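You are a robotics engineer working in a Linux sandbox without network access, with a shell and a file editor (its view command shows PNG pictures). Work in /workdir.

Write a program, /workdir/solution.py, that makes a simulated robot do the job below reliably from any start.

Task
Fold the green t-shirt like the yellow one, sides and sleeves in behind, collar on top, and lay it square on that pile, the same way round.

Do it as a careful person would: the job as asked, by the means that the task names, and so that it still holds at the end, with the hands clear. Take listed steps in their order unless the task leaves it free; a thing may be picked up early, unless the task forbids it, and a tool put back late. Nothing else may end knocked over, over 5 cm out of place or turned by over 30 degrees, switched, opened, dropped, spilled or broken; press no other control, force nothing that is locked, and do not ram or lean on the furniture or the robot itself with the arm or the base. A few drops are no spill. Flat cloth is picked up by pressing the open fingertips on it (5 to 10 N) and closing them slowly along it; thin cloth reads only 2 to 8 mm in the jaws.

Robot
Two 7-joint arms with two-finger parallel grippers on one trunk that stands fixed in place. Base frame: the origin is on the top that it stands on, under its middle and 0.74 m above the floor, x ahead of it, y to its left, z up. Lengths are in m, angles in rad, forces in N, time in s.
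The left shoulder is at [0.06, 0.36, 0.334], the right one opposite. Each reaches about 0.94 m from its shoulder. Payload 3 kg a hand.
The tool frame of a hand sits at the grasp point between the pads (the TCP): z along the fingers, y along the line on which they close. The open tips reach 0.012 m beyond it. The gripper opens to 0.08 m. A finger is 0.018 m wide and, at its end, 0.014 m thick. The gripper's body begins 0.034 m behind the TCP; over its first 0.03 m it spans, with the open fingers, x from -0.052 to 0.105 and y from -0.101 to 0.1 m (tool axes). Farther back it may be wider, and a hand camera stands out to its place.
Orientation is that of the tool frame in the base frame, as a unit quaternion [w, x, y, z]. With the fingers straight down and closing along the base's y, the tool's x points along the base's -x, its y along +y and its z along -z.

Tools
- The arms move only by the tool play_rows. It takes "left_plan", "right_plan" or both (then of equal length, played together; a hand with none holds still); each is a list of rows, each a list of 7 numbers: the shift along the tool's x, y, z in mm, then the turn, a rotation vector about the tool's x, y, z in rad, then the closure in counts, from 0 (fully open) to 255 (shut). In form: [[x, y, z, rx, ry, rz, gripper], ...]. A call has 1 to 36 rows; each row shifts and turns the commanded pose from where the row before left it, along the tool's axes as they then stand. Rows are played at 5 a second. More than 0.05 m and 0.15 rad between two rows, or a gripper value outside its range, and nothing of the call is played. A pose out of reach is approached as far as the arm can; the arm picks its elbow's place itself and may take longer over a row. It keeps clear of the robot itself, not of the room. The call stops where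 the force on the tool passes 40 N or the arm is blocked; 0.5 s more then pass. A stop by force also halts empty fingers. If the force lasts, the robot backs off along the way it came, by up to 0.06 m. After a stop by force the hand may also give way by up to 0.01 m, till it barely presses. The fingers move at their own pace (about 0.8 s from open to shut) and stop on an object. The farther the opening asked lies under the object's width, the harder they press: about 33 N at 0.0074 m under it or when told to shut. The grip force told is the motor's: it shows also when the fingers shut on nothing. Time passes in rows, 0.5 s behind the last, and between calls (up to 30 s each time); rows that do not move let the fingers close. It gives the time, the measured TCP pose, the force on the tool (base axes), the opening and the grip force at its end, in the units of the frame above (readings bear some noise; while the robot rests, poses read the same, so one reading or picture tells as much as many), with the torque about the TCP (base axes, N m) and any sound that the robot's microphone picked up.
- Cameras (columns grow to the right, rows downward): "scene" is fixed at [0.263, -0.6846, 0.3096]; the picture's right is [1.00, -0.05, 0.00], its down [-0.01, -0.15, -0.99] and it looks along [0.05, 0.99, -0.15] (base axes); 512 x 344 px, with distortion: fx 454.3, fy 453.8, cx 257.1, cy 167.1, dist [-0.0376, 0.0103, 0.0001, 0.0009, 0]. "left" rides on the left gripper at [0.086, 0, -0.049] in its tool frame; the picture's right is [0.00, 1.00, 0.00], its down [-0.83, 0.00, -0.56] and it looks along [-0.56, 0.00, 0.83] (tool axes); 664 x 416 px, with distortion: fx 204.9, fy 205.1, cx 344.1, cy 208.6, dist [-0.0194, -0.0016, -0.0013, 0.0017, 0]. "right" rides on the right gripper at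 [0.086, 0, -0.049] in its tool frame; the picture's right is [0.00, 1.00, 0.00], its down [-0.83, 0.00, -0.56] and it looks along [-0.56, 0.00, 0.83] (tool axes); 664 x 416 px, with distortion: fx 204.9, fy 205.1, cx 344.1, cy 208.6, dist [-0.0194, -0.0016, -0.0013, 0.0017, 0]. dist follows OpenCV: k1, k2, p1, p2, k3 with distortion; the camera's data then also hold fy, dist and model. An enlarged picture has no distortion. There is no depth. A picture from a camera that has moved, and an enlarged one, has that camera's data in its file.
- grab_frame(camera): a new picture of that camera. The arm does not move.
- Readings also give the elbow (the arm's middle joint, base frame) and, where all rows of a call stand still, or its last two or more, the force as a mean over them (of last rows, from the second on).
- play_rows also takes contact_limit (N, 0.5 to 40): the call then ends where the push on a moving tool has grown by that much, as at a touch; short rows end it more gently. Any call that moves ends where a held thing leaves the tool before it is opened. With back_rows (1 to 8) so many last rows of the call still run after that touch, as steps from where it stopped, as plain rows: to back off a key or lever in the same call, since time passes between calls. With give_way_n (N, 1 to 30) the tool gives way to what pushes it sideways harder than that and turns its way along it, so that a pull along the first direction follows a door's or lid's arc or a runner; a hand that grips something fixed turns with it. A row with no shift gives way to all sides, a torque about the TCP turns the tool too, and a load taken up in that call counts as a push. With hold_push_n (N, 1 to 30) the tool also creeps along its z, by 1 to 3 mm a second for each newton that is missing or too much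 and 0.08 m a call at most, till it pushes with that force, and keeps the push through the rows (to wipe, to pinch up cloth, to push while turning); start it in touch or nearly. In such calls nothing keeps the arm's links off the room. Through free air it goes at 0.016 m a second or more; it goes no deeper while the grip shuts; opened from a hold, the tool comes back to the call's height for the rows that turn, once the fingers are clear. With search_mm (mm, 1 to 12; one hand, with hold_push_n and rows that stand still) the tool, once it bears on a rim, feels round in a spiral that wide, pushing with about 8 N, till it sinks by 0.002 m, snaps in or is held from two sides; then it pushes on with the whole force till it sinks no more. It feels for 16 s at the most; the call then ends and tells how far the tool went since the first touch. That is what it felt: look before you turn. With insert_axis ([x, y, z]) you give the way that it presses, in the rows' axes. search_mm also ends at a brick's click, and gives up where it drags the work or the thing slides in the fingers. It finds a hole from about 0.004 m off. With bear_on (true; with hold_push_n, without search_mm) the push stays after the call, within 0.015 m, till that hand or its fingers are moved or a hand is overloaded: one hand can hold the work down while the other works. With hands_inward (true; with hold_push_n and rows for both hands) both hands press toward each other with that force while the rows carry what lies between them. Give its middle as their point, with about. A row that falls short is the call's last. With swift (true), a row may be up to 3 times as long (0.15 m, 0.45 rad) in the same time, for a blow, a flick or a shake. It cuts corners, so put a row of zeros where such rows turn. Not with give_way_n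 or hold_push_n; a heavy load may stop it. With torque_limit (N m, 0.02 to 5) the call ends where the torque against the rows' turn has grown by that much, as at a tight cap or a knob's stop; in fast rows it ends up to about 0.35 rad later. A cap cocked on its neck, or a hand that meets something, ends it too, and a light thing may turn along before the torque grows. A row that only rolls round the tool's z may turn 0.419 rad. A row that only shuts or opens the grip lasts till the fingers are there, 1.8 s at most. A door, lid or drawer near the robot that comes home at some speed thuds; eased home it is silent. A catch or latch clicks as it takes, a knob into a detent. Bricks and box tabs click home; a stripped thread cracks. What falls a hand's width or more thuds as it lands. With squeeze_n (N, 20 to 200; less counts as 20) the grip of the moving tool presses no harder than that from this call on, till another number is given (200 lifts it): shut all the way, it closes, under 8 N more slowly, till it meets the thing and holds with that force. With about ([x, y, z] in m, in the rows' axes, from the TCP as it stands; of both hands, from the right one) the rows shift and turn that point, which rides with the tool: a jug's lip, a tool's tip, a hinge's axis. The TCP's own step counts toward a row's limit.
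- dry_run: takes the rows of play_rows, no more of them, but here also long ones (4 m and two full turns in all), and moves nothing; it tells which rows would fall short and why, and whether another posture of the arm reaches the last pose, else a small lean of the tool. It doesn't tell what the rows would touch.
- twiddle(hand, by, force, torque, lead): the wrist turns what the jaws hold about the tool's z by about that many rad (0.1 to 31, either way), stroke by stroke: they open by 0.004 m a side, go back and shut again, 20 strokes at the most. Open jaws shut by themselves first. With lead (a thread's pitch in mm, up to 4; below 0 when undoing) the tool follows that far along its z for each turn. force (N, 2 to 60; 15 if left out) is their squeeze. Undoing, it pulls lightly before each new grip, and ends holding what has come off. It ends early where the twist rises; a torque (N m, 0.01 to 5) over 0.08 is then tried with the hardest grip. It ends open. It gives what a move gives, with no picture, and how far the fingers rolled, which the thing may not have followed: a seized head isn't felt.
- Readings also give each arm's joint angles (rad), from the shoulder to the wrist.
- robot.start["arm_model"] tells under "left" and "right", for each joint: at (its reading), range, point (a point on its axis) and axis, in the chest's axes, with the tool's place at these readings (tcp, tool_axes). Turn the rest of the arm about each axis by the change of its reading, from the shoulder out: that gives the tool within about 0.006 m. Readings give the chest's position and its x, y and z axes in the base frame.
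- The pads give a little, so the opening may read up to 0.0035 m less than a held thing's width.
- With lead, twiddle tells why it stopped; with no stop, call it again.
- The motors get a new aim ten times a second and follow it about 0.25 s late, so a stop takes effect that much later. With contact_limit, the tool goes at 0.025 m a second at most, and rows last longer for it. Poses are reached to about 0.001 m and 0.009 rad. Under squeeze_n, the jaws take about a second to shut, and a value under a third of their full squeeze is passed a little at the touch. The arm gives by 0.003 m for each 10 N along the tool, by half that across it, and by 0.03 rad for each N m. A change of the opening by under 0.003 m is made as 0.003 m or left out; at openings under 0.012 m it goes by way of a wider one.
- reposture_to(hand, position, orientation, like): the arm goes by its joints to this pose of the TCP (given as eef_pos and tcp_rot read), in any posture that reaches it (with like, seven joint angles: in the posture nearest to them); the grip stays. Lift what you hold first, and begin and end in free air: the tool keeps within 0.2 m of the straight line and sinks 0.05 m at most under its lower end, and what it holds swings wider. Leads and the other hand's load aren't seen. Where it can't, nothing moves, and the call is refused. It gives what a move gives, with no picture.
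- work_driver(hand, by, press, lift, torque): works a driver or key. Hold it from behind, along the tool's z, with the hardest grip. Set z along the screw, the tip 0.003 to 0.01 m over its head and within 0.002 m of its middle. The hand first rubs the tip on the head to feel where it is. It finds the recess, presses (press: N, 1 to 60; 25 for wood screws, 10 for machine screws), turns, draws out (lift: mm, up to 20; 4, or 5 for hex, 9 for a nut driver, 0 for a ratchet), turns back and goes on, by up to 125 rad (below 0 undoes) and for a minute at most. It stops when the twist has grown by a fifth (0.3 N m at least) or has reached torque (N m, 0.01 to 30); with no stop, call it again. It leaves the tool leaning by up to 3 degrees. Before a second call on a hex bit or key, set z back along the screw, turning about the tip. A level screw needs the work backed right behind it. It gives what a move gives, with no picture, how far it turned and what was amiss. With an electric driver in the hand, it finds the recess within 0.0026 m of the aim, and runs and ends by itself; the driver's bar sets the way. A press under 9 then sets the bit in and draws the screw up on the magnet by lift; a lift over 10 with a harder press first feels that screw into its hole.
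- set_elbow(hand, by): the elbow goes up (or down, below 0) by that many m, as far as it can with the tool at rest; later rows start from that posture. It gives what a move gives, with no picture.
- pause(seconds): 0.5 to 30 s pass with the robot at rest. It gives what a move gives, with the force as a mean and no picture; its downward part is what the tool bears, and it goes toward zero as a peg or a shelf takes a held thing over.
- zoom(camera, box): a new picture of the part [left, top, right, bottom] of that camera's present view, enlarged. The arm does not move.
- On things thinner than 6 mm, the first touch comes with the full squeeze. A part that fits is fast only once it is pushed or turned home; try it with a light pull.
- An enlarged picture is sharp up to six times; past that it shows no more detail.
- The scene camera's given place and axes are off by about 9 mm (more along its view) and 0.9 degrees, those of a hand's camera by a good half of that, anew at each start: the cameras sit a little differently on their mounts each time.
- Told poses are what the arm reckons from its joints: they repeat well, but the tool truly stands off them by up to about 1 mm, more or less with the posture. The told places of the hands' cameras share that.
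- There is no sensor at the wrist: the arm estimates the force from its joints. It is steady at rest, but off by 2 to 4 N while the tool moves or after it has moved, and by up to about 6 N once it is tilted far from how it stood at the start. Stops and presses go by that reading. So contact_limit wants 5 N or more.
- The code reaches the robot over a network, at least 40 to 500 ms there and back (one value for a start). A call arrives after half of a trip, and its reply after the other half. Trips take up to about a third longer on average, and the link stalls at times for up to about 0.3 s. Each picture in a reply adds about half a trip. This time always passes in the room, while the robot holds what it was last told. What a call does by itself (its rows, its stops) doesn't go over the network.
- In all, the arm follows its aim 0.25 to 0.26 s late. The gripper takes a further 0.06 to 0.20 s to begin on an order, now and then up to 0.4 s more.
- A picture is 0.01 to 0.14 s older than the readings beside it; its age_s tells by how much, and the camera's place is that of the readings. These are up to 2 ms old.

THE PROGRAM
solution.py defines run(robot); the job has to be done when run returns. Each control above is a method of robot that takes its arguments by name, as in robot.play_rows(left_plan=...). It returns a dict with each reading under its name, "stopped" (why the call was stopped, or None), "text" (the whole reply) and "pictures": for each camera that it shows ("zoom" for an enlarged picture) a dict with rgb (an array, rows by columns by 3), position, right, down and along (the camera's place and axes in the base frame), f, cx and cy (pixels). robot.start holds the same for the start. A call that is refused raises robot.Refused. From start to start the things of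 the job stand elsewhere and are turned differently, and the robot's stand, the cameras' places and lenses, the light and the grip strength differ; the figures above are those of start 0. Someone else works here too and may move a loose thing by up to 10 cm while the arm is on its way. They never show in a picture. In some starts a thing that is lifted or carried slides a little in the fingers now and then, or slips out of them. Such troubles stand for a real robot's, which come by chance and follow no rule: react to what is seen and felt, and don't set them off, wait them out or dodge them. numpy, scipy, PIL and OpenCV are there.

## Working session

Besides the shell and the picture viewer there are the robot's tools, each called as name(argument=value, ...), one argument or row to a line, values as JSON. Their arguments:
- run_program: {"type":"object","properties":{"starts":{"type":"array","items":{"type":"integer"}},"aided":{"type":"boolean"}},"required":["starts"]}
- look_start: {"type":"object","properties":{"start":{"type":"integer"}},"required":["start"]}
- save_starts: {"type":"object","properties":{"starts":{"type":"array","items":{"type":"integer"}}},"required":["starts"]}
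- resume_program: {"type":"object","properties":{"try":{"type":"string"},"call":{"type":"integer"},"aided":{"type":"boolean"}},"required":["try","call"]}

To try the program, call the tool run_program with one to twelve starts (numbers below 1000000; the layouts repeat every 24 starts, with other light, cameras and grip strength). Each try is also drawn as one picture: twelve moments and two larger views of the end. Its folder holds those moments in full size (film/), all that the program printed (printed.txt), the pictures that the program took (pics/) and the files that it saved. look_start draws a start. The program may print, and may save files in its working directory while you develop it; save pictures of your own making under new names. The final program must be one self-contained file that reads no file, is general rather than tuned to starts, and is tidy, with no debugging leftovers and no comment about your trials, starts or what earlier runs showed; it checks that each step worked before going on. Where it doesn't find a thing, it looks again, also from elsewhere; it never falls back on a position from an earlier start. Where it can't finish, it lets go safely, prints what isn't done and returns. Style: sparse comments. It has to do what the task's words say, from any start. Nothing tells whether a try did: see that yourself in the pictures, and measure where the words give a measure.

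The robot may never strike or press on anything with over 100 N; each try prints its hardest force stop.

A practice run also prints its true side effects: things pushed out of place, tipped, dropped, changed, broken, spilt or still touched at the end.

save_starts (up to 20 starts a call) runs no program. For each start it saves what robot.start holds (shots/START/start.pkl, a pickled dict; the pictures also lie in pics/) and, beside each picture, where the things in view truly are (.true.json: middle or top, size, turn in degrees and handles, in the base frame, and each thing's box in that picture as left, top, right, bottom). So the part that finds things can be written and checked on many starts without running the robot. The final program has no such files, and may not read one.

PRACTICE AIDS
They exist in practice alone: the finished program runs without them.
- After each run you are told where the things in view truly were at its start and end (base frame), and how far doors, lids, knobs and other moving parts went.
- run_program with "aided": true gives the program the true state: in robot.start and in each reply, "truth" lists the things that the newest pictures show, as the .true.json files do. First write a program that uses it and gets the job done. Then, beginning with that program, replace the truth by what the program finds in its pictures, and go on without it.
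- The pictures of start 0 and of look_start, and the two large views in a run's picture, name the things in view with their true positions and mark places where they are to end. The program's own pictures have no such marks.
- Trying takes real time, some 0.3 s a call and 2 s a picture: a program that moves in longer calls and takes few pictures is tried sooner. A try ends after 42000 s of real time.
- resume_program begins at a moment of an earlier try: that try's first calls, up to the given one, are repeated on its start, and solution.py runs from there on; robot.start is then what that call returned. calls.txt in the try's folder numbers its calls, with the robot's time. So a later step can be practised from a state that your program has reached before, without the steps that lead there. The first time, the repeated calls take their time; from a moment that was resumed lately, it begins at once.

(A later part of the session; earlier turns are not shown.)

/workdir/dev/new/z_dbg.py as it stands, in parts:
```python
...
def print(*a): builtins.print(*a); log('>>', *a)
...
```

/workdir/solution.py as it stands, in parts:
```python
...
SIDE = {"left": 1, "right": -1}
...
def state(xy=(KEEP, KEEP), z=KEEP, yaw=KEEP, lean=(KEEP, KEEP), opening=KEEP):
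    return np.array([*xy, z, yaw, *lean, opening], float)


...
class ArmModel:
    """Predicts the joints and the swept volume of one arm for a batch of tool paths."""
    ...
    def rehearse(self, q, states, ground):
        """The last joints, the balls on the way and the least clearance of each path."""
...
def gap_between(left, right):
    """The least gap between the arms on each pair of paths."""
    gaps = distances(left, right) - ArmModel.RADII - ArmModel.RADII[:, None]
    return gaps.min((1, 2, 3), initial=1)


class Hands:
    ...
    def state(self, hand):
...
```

View /workdir/tmp/a.png

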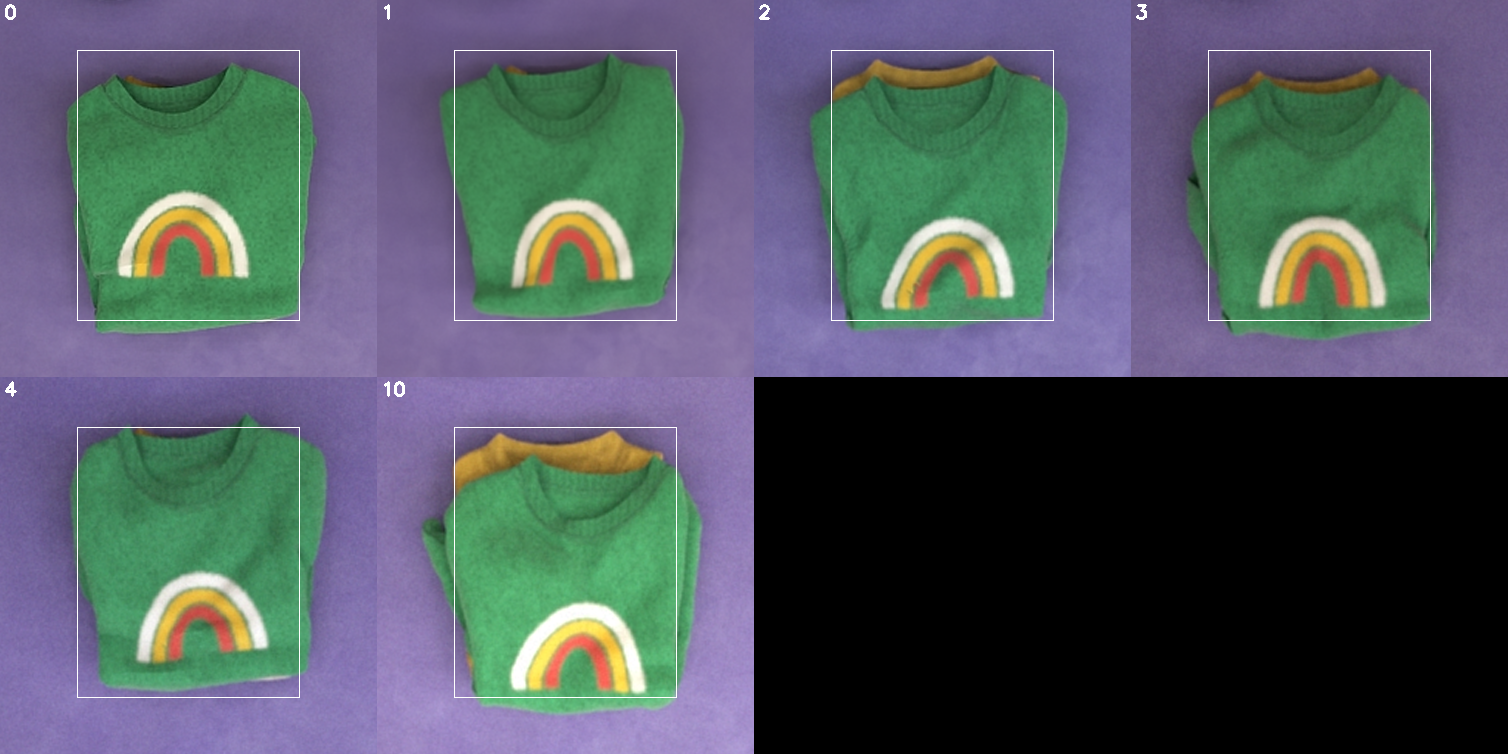

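```bash
cd /workdir; ls runs/020_start11 | tr '\n' ' '; echo; cat runs/020_start11/printed.txt | tail -8; grep -rl "leant" runs/020_start11 | head; tail -5 runs/020_start11/calls.txt | cut -c1-200; cat dev/mock.py | head -120
```

```text
calls.txt film film.png log.txt p01_wide.pkl p02_top.pkl p03_top.pkl p04_top.pkl p05_top.pkl p06_top.pkl p07_top.pkl p08_top.pkl p09_scene.pkl p10_top.pkl p11_top.pkl p12_top.pkl p13_top.pkl p14_top.pkl pics printed.txt solution.py 
drawing the shirt out by its tips
hanging the shirt by its top
hanging the shirt by its hem
folding the first side behind
folding the second side behind
folding the shirt across and onto the pile
edges [0.006 0.008 0.017 0.   ] size [0.016 0.001] collar -0.019 0.91 0
done: the shirt lies folded on the pile
runs/020_start11/log.txt
87 270.6 s play_rows
88 277.1 s play_rows
89 280.3 s play_rows
90 280.7 s zoom
91 282.7 s play_rows
import sys,os,pickle,importlib.util,time
import numpy as np,cv2
from scipy.spatial.transform import Rotation as Rot
class Static:
    def __init__(s,seed):
        s.poly=np.array([[0.19,0.2],[0.49,0.2],[0.49,-0.08],[0.55,-0.07],[0.58,-0.17],[0.49,-0.21],[0.19,-0.21],[0.10,-0.17],[0.13,-0.07],[0.19,-0.08]])
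    def advance(s,dt,tools): pass
    def width(s,h): return 0.004
    def floor(s,p,R,w): return 0.004
    def force(s,h): return np.zeros(3)
    def draw(s,im,proj): cv2.fillPoly(im,[proj(np.c_[s.poly,np.full(len(s.poly),0.004)]).astype(np.int32)],(45,125,65))
    def truth(s): return {'name':'green t-shirt','own_corners':[[*s.poly[i],0] for i in(0,1,4,7)],'neck':[0.34,-0.22,0],'lies_open':1}
def pile_y(start): return 0.535 if start%24==7 else 0.335 if start%24 in(9,11,13,17,21) else 0.435
class Refused(Exception): pass
def tostate(S,p,R):
    up=R.apply([0,0,-1]); lean=np.arccos(np.clip(up[2],-1,1))*S.unit(up[:2]); u=Rot.from_rotvec([lean[1],-lean[0],0])*R
    return np.r_[p,S.heading(u.apply([-1,0,0])),lean,0]
class Mock:
    Refused=Refused
    def __init__(s,S,start,cloth):
        s.S=S; d=pickle.load(open(f'/workdir/shots/{start%24}/start.pkl','rb')); s.d=d; s.cloth=cloth
        s.M={h:S.ArmModel(d['arm_model'][h],np.array(d['chest position']),S.SIDE[h]) for h in S.HANDS}
        s.q={h:np.array(d[h+'_joint angles']) for h in S.HANDS}; s.w={h:0.08 for h in S.HANDS}; s.t=0; s.np=0
        if os.environ.get('STATE'):
            r=pickle.load(open(os.environ['STATE'],'rb'))
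            for h in S.HANDS:
                s.q[h]=np.array(r[h+'_joint angles']); s.w[h]=r[h+'_grip_width']
        s.dy=pile_y(start)-0.435; s.err=np.random.default_rng(start).normal(size=3)*[0.005,0.005,0.008]; s.cpu=time.process_time(); s.pressed=set()
        s.start=dict(s.read(),arm_model=d['arm_model']); s.start['pictures']={c:s.render(c) for c in('scene','left','right')}
    def pose(s,h):
        p,R,_,_=s.M[h].forward(s.q[h][None]); return p[0],Rot.from_matrix(R[0])
    def read(s,stopped=None):
        r={'time':s.t,'stopped':stopped,'text':stopped or '','pictures':{},'chest position':s.d['chest position'],'truth':[s.cloth.truth()]}
        for h in s.q:
            p,R=s.pose(h); r[h+'_eef_pos']=p.tolist(); r[h+'_tcp_rot']=np.roll(R.as_quat(),1).tolist(); r[h+'_joint angles']=s.q[h].tolist()
            r[h+'_grip_width']=max(s.w[h],s.cloth.width(h)) if s.w[h]<0.002 else s.w[h]; r[h+'_grasp_force']=25 if s.w[h]<0.002 else 0; r[h+'_ft_force']=(s.cloth.force(h)+[0,0,7.0*(h in s.pressed)]).tolist()
        return r
    def tick(s,dt):
        s.t+=dt; s.cloth.advance(dt,{h:(*s.pose(h),s.w[h]) for h in s.q})
    def goto(s,h,p,R): s.q[h]=s.M[h].follow(s.q[h][None],tostate(s.S,p,R)[None,None])[0,-1]
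    def play_rows(s,left_plan=None,right_plan=None,swift=False,hold_push_n=None,contact_limit=None,**kw):
        plans={h:np.array(p) for h,p in(('left',left_plan),('right',right_plan)) if p is not None}
        n={len(p) for p in plans.values()}; assert len(n)==1; n=n.pop(); assert 1<=n<=36
        assert not(swift and hold_push_n)
        k=3 if swift else 1
        for p in plans.values():
            assert np.linalg.norm(p[:,:3],axis=1).max()<=50*k+1e-6 and np.linalg.norm(p[:,3:6],axis=1).max()<=0.15*k+1e-6 and p[:,6].min()>=0 and p[:,6].max()<=255
        cur={h:s.pose(h) for h in plans}; stopped=None
        s.pressed=set(plans) if hold_push_n else set()
        if hold_push_n:
            for h in plans:
                p,R=cur[h]; z=R.apply([0,0,1]); drop=min(0.08,(p[2]-0.012-s.cloth.floor(p,R,s.w[h]))/-z[2]); cur[h]=(p+z*drop,R); s.goto(h,*cur[h])
            s.tick(1.0)
        f0={h:s.cloth.force(h) for h in plans}
        for i in range(n):
            sub=max(2,int(max(np.linalg.norm(p[i,:3]) for p in plans.values())/2.5)) if contact_limit else 2
            for j in range(1,sub+1):
                for h,p in plans.items():
                    s.goto(h,cur[h][0]+cur[h][1].apply(p[i,:3])/1000*j/sub,cur[h][1]*Rot.from_rotvec(p[i,3:6]*j/sub))
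                    s.w[h]+=np.clip(0.08*(1-p[i,6]/255)-s.w[h],-0.01,0.01)
                s.tick(0.1)
                if contact_limit and any(np.linalg.norm(s.cloth.force(h)-f0[h])>contact_limit for h in plans): stopped='touch'; break
            if stopped: break
            for h,p in plans.items(): cur[h]=(cur[h][0]+cur[h][1].apply(p[i,:3])/1000,cur[h][1]*Rot.from_rotvec(p[i,3:6]))
        for j in range(8):
            for h,p in plans.items(): s.w[h]+=np.clip(0.08*(1-p[i,6]/255)-s.w[h],-0.01,0.01)
            s.tick(0.1)
        return s.read(stopped)
    def pause(s,seconds): s.tick(seconds); return s.read()
    def reposture_to(s,hand,position,orientation,like=None):
        if like is not None: s.q[hand]=np.array(like,float)
        for k in range(10): s.goto(hand,np.array(position),Rot.from_quat(np.roll(orientation,-1)))
        s.tick(3); return s.read()
    def render(s,c,box=None):
        pic={k:v for k,v in s.d['pictures'][c].items() if k not in('dist','fy','rgb')}; H,W=s.d['pictures'][c]['rgb'].shape[:2]
        if c!='scene':
            p,R=s.pose(c); pic.update(position=p+R.apply([0.086,0,-0.049]),right=R.apply([0,1,0]),down=R.apply([-0.8287,0,-0.5597]),along=R.apply([-0.5597,0,0.8287]))
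        if box is not None:
            k=min(W/(box[2]-box[0]),H/(box[3]-box[1])); cx,cy=(box[0]+box[2])/2,(box[1]+box[3])/2
            pic.update(f=pic['f']*k,cx=W/2+(pic['cx']-cx)*k,cy=H/2+(pic['cy']-cy)*k)
        told=dict(pic)
        if c=='left': pic['position']=pic['position']+s.err[0]*pic['right']+s.err[1]*pic["down"]+s.err[2]*pic["along"]
        im=np.full((H,W,3),(190,180,175),np.uint8); proj=lambda P:s.S.project(pic,np.asarray(P,float))
        def rect(x0,x1,y0,y1,z,col):
            v,u=np.indices((H,W)); d=((u-pic['cx'])/pic['f'])[...,None]*pic['right']+((v-pic['cy'])/pic['f'])[...,None]*pic['down']+pic['along']
            t=(z-pic['position'][2])/np.minimum(d[...,2],-1e-6); P=pic['position']+d*t[...,None]
            im[(P[...,0]>x0)&(P[...,0]<x1)&(P[...,1]>y0+s.dy)&(P[...,1]<y1+s.dy)]=col
        rect(-0.2,0.52,-0.73,0.81,0,(112,88,150)); rect(0.205,0.434,0.348,0.537,0.02,(170,160,150)); rect(0.217,0.434,0.34,0.529,0.042,(205,150,50))
        rect(0.205,0.22,0.38,0.39,0.042,(170,120,40)); rect(0.205,0.22,0.48,0.49,0.042,(170,120,40)); rect(0.25,0.27,0.39,0.48,0.042,(170,120,40))
        s.cloth.draw(im,proj,pic) if hasattr(s.cloth,'x') else s.cloth.draw(im,proj)
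        told['rgb']=im; return told
    def grab_frame(s,camera,box=None):
        s.tick(0.4); r=s.read(); p=s.render(camera,box); r['pictures']={camera if box is None else 'zoom':p}
        s.np+=1; os.makedirs('pics',exist_ok=True); cv2.imwrite(f'pics/{s.np:03d}_{camera}.png',p['rgb'][:,:,::-1]); return r
    def zoom(s,camera,box): return s.grab_frame(camera,box)
if __name__=='__main__':
    import shutil
    for start in map(int,sys.argv[2:]):
        d=f'/workdir/runs/m_start{start}'; shutil.rmtree(d,ignore_errors=True); os.makedirs(d); os.chdir(d)
        sp=importlib.util.spec_from_file_location('sol','/workdir/solution.py'); S=importlib.util.module_from_spec(sp); sp.loader.exec_module(S)
        if sys.argv[1]=='static': cloth=Static(start)
        else:
            sys.path.insert(0,'/workdir/dev'); import cloth as C; cloth=C.Cloth(start,sys.argv[1],(0.32,pile_y(start)))
        m=Mock(S,start,cloth); t=time.time(); S.run(m); print('start',start,'sim %.0f real %.0f'%(m.t,time.time()-t),cloth.report() if hasattr(cloth,'report') else '')
```

```bash
cd /workdir; cat > tmp/gap4.py <<'E'
import pickle,numpy as np,importlib.util,os
os.chdir('/workdir/tmp')
sp=importlib.util.spec_from_file_location('sol','/workdir/solution.py'); S=importlib.util.module_from_spec(sp); sp.loader.exec_module(S)
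d=pickle.load(open('/workdir/shots/0/start.pkl','rb'))
M={h:S.ArmModel(d['arm_model'][h],np.array(d['chest position']),S.SIDE[h]) for h in S.HANDS}
def pose(h,xy,yaw,lean,via):
    m=M[h]; a=S.state(m.tcp[:2],m.tcp[2],0,(0,0),0); w=S.state((max(xy[0]+0.1*lean,0.33),xy[1]+0.1*S.SIDE[h]),0.24,yaw,(via,0),0); g=S.state((xy[0]+0.012*lean,xy[1]),0.017,yaw,(lean,0),0)
    way=np.r_[np.linspace(a,w,10),np.linspace(w,g,10)]
    q,b,mg=m.rehearse(m.zero[None],way[None],lambda xy:-1+0*xy[...,0]); return q[0],b[:,-1:],mg[0].min()
for y in (-0.08,-0.04,0,0.04,0.08):
    row=[]
    for lf,ln in((0.25,-0.12),(0.33,-0.12),(0.42,-0.12),(0.5,-0.12),(0.25,-0.25),(0.33,-0.25),(0.42,-0.25),(0.33,-0.33)):
        l=pose('left',(0.41+0.054,y),-np.pi,lf,0.33); r=pose('right',(0.41-0.054,y),0,ln,-0.1)
        row.append('%.2f/%.2f %+.3f (q5 %.1f q6 %.2f)'%(lf,ln,S.gap_between(l[1],r[1])[0],r[0][4],r[0][5]) if ln!=-0.12 and lf==0.33 or lf==0.42 and ln==-0.12 else '%.2f/%.2f %+.3f'%(lf,ln,S.gap_between(l[1],r[1])[0]))
    print(y,' | '.join(row))
E
python3 tmp/gap4.py; grep -A8 "onto the pile" runs/020_start6/log.txt | grep "t=226" | cut -c1-300
```

```text
-0.08 0.25/-0.12 -0.030 | 0.33/-0.12 -0.011 | 0.42/-0.12 +0.010 (q5 -1.1 q6 0.09) | 0.50/-0.12 +0.028 | 0.25/-0.25 -0.019 | 0.33/-0.25 -0.009 (q5 -1.7 q6 0.31) | 0.42/-0.25 +0.005 | 0.33/-0.33 -0.006 (q5 -1.8 q6 0.50)
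-0.04 0.25/-0.12 -0.030 | 0.33/-0.12 -0.011 | 0.42/-0.12 +0.011 (q5 -0.9 q6 0.14) | 0.50/-0.12 +0.029 | 0.25/-0.25 -0.020 | 0.33/-0.25 -0.009 (q5 -1.5 q6 0.26) | 0.42/-0.25 +0.007 | 0.33/-0.33 -0.010 (q5 -1.7 q6 0.40)
0 0.25/-0.12 -0.029 | 0.33/-0.12 -0.009 | 0.42/-0.12 +0.012 (q5 -0.8 q6 0.19) | 0.50/-0.12 +0.030 | 0.25/-0.25 -0.019 | 0.33/-0.25 -0.005 (q5 -1.3 q6 0.26) | 0.42/-0.25 +0.012 | 0.33/-0.33 -0.008 (q5 -1.5 q6 0.35)
0.04 0.25/-0.12 -0.028 | 0.33/-0.12 -0.009 | 0.42/-0.12 +0.013 (q5 -0.7 q6 0.25) | 0.50/-0.12 +0.032 | 0.25/-0.25 -0.016 | 0.33/-0.25 -0.000 (q5 -1.1 q6 0.28) | 0.42/-0.25 +0.018 | 0.33/-0.33 -0.003 (q5 -1.3 q6 0.34)
0.08 0.25/-0.12 -0.027 | 0.33/-0.12 -0.007 | 0.42/-0.12 +0.015 (q5 -0.6 q6 0.31) | 0.50/-0.12 +0.032 | 0.25/-0.25 -0.012 | 0.33/-0.25 +0.005 (q5 -1.0 q6 0.32) | 0.42/-0.25 +0.024 | 0.33/-0.33 +0.003 (q5 -1.2 q6 0.36)
```

```bash
cd /workdir; ls runs/020_start8/film; python3 - <<'E'
import cv2,glob,numpy as np
ims=[]
for s in (8,6,11,13):
    fs=sorted(glob.glob(f'/workdir/runs/020_start{s}/film/*')); im=cv2.imread(fs[-1]); print(fs[-1],im.shape); ims.append(cv2.resize(im,(760,int(760*im.shape[0]/im.shape[1]))))
cv2.imwrite('/workdir/tmp/a.png',np.vstack([np.hstack(ims[:2]),np.hstack(ims[2:])]))
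E
```

```text
00_0s.png
01_17s.png
02_45s.png
03_71s.png
04_92s.png
05_111s.png
06_147s.png
07_171s.png
08_200s.png
09_231s.png
10_292s.png
11_327s.png
/workdir/runs/020_start8/film/11_327s.png (400, 640, 3)
/workdir/runs/020_start6/film/11_243s.png (400, 640, 3)
/workdir/runs/020_start11/film/11_283s.png (400, 640, 3)
/workdir/runs/020_start13/film/11_261s.png (400, 640, 3)
```

View /workdir/tmp/a.png

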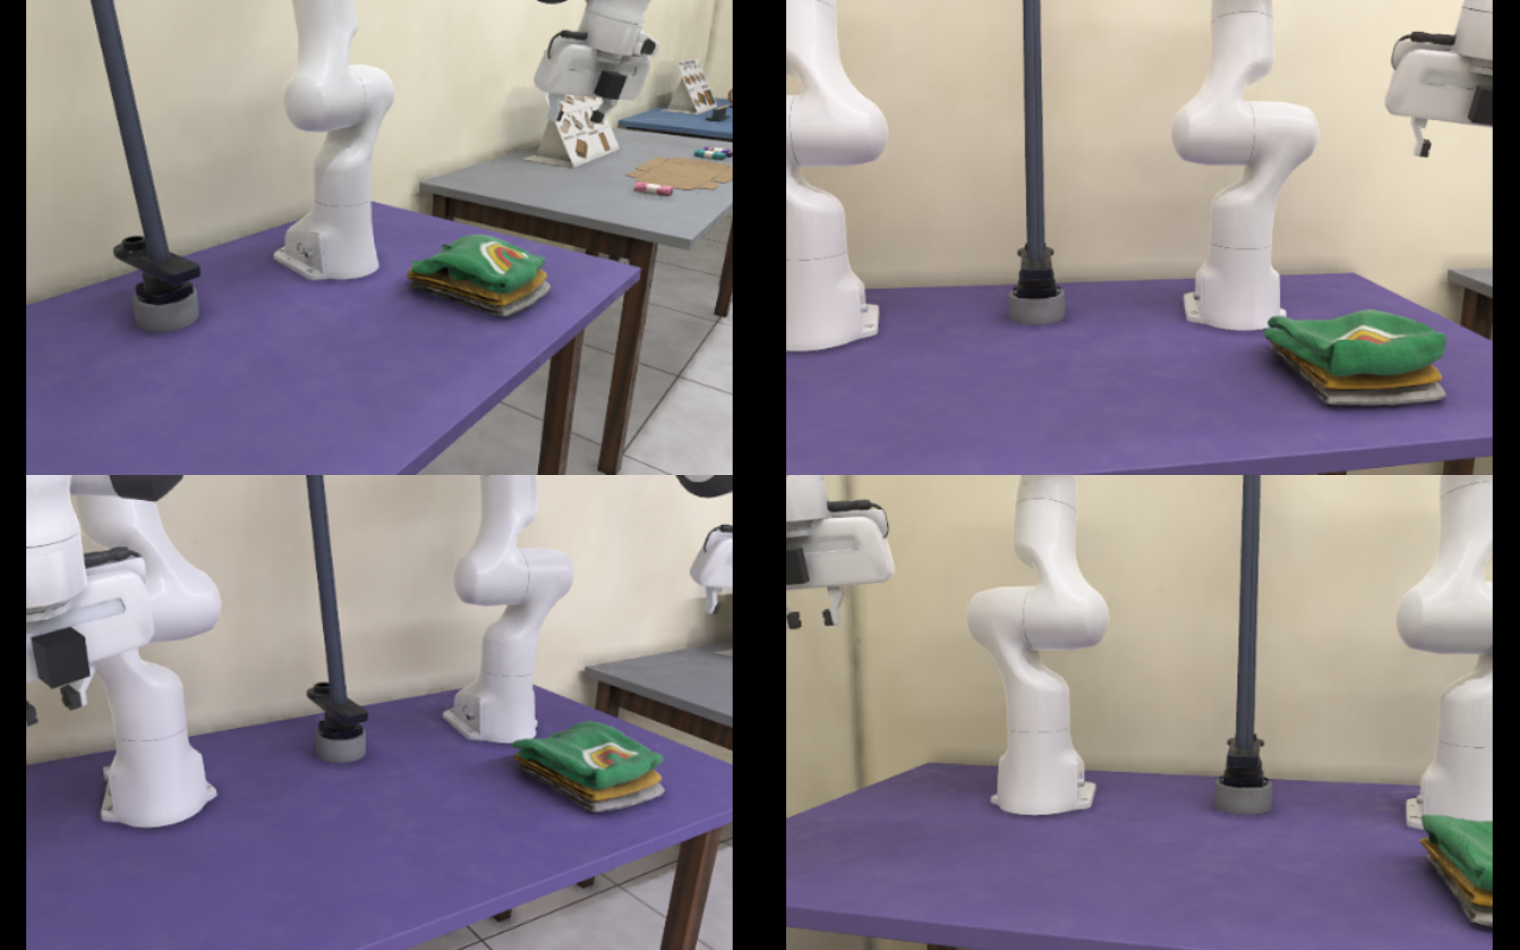

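```bash
cd /workdir; python3 - <<'E'
import cv2,glob,numpy as np,pickle
for s in (6,7,8,11,12,13,15):
    fs=sorted(glob.glob(f'/workdir/runs/020_start{s}/p*_top.pkl'))
    for f in (fs[-3],fs[-1]):
        p,t=pickle.load(open(f,'rb')); print(s,{k:v for k,v in (t or {}).items() if k in('centre','size','top_z','foot_top_z','lies_open','yaw')})
print(t)
ims=[]
for s,(x,y) in {8:(380,230),6:(475,285),11:(470,240),12:(0,0),15:(0,0),7:(0,0)}.items():
    im=cv2.imread(sorted(glob.glob(f'/workdir/runs/020_start{s}/film/*'))[-1]); b,g,r=im.astype(int).transpose(2,0,1); m=(g>1.3*r)&(g>b+15); yy,xx=np.nonzero(m); x,y=int(np.median(xx)),int(np.median(yy))
    im=cv2.copyMakeBorder(im,100,100,100,100,0)[y+50:y+160,x+10:x+190]; ims.append(cv2.resize(im,None,fx=2.8,fy=2.8,interpolation=cv2.INTER_CUBIC))
cv2.imwrite('/workdir/tmp/a.png',np.vstack([np.hstack(ims[:3]),np.hstack(ims[3:])]))
E
```

```text
6 {'centre': [0.416, 0.009, 0.009], 'top_z': 0.03, 'lies_open': 0.49}
6 {'centre': [0.341, 0.437, 0.059], 'top_z': 0.092, 'lies_open': 0.27}
7 {'centre': [0.406, -0.001, 0.008], 'top_z': 0.024, 'lies_open': 0.49}
7 {'centre': [0.333, 0.529, 0.061], 'top_z': 0.092, 'lies_open': 0.27}
8 {'centre': [0.404, -0.015, 0.009], 'top_z': 0.032, 'lies_open': 0.46}
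8 {'centre': [0.336, 0.437, 0.063], 'top_z': 0.091, 'lies_open': 0.24}
11 {'centre': [0.404, -0.027, 0.009], 'top_z': 0.029, 'lies_open': 0.49}
11 {'centre': [0.328, 0.339, 0.057], 'top_z': 0.08, 'lies_open': 0.27}
12 {'centre': [0.407, 0.004, 0.008], 'top_z': 0.029, 'lies_open': 0.48}
12 {'centre': [0.33, 0.442, 0.055], 'top_z': 0.08, 'lies_open': 0.29}
13 {'centre': [0.41, -0.015, 0.007], 'top_z': 0.026, 'lies_open': 0.48}
13 {'centre': [0.324, 0.341, 0.056], 'top_z': 0.076, 'lies_open': 0.27}
15 {'centre': [0.431, 0.021, 0.012], 'top_z': 0.039, 'lies_open': 0.46}
15 {'centre': [0.347, 0.447, 0.064], 'top_z': 0.113, 'lies_open': 0.29}
{'name': 'green t-shirt', 'centre': [0.347, 0.447, 0.064], 'corners': [[0.233, 0.532, 0.049], [0.238, 0.353, 0.052], [0.443, 0.349, 0.064], [0.422, 0.512, 0.077]], 'top_z': 0.113, 'own_corners': [[0.313, 0.437, 0.043], [0.299, 0.526, 0.043], [0.312, 0.404, 0.051], [0.296, 0.461, 0.057]], 'lies_open': 0.29, 'neck': [0.211, 0.447, 0.043]}
```

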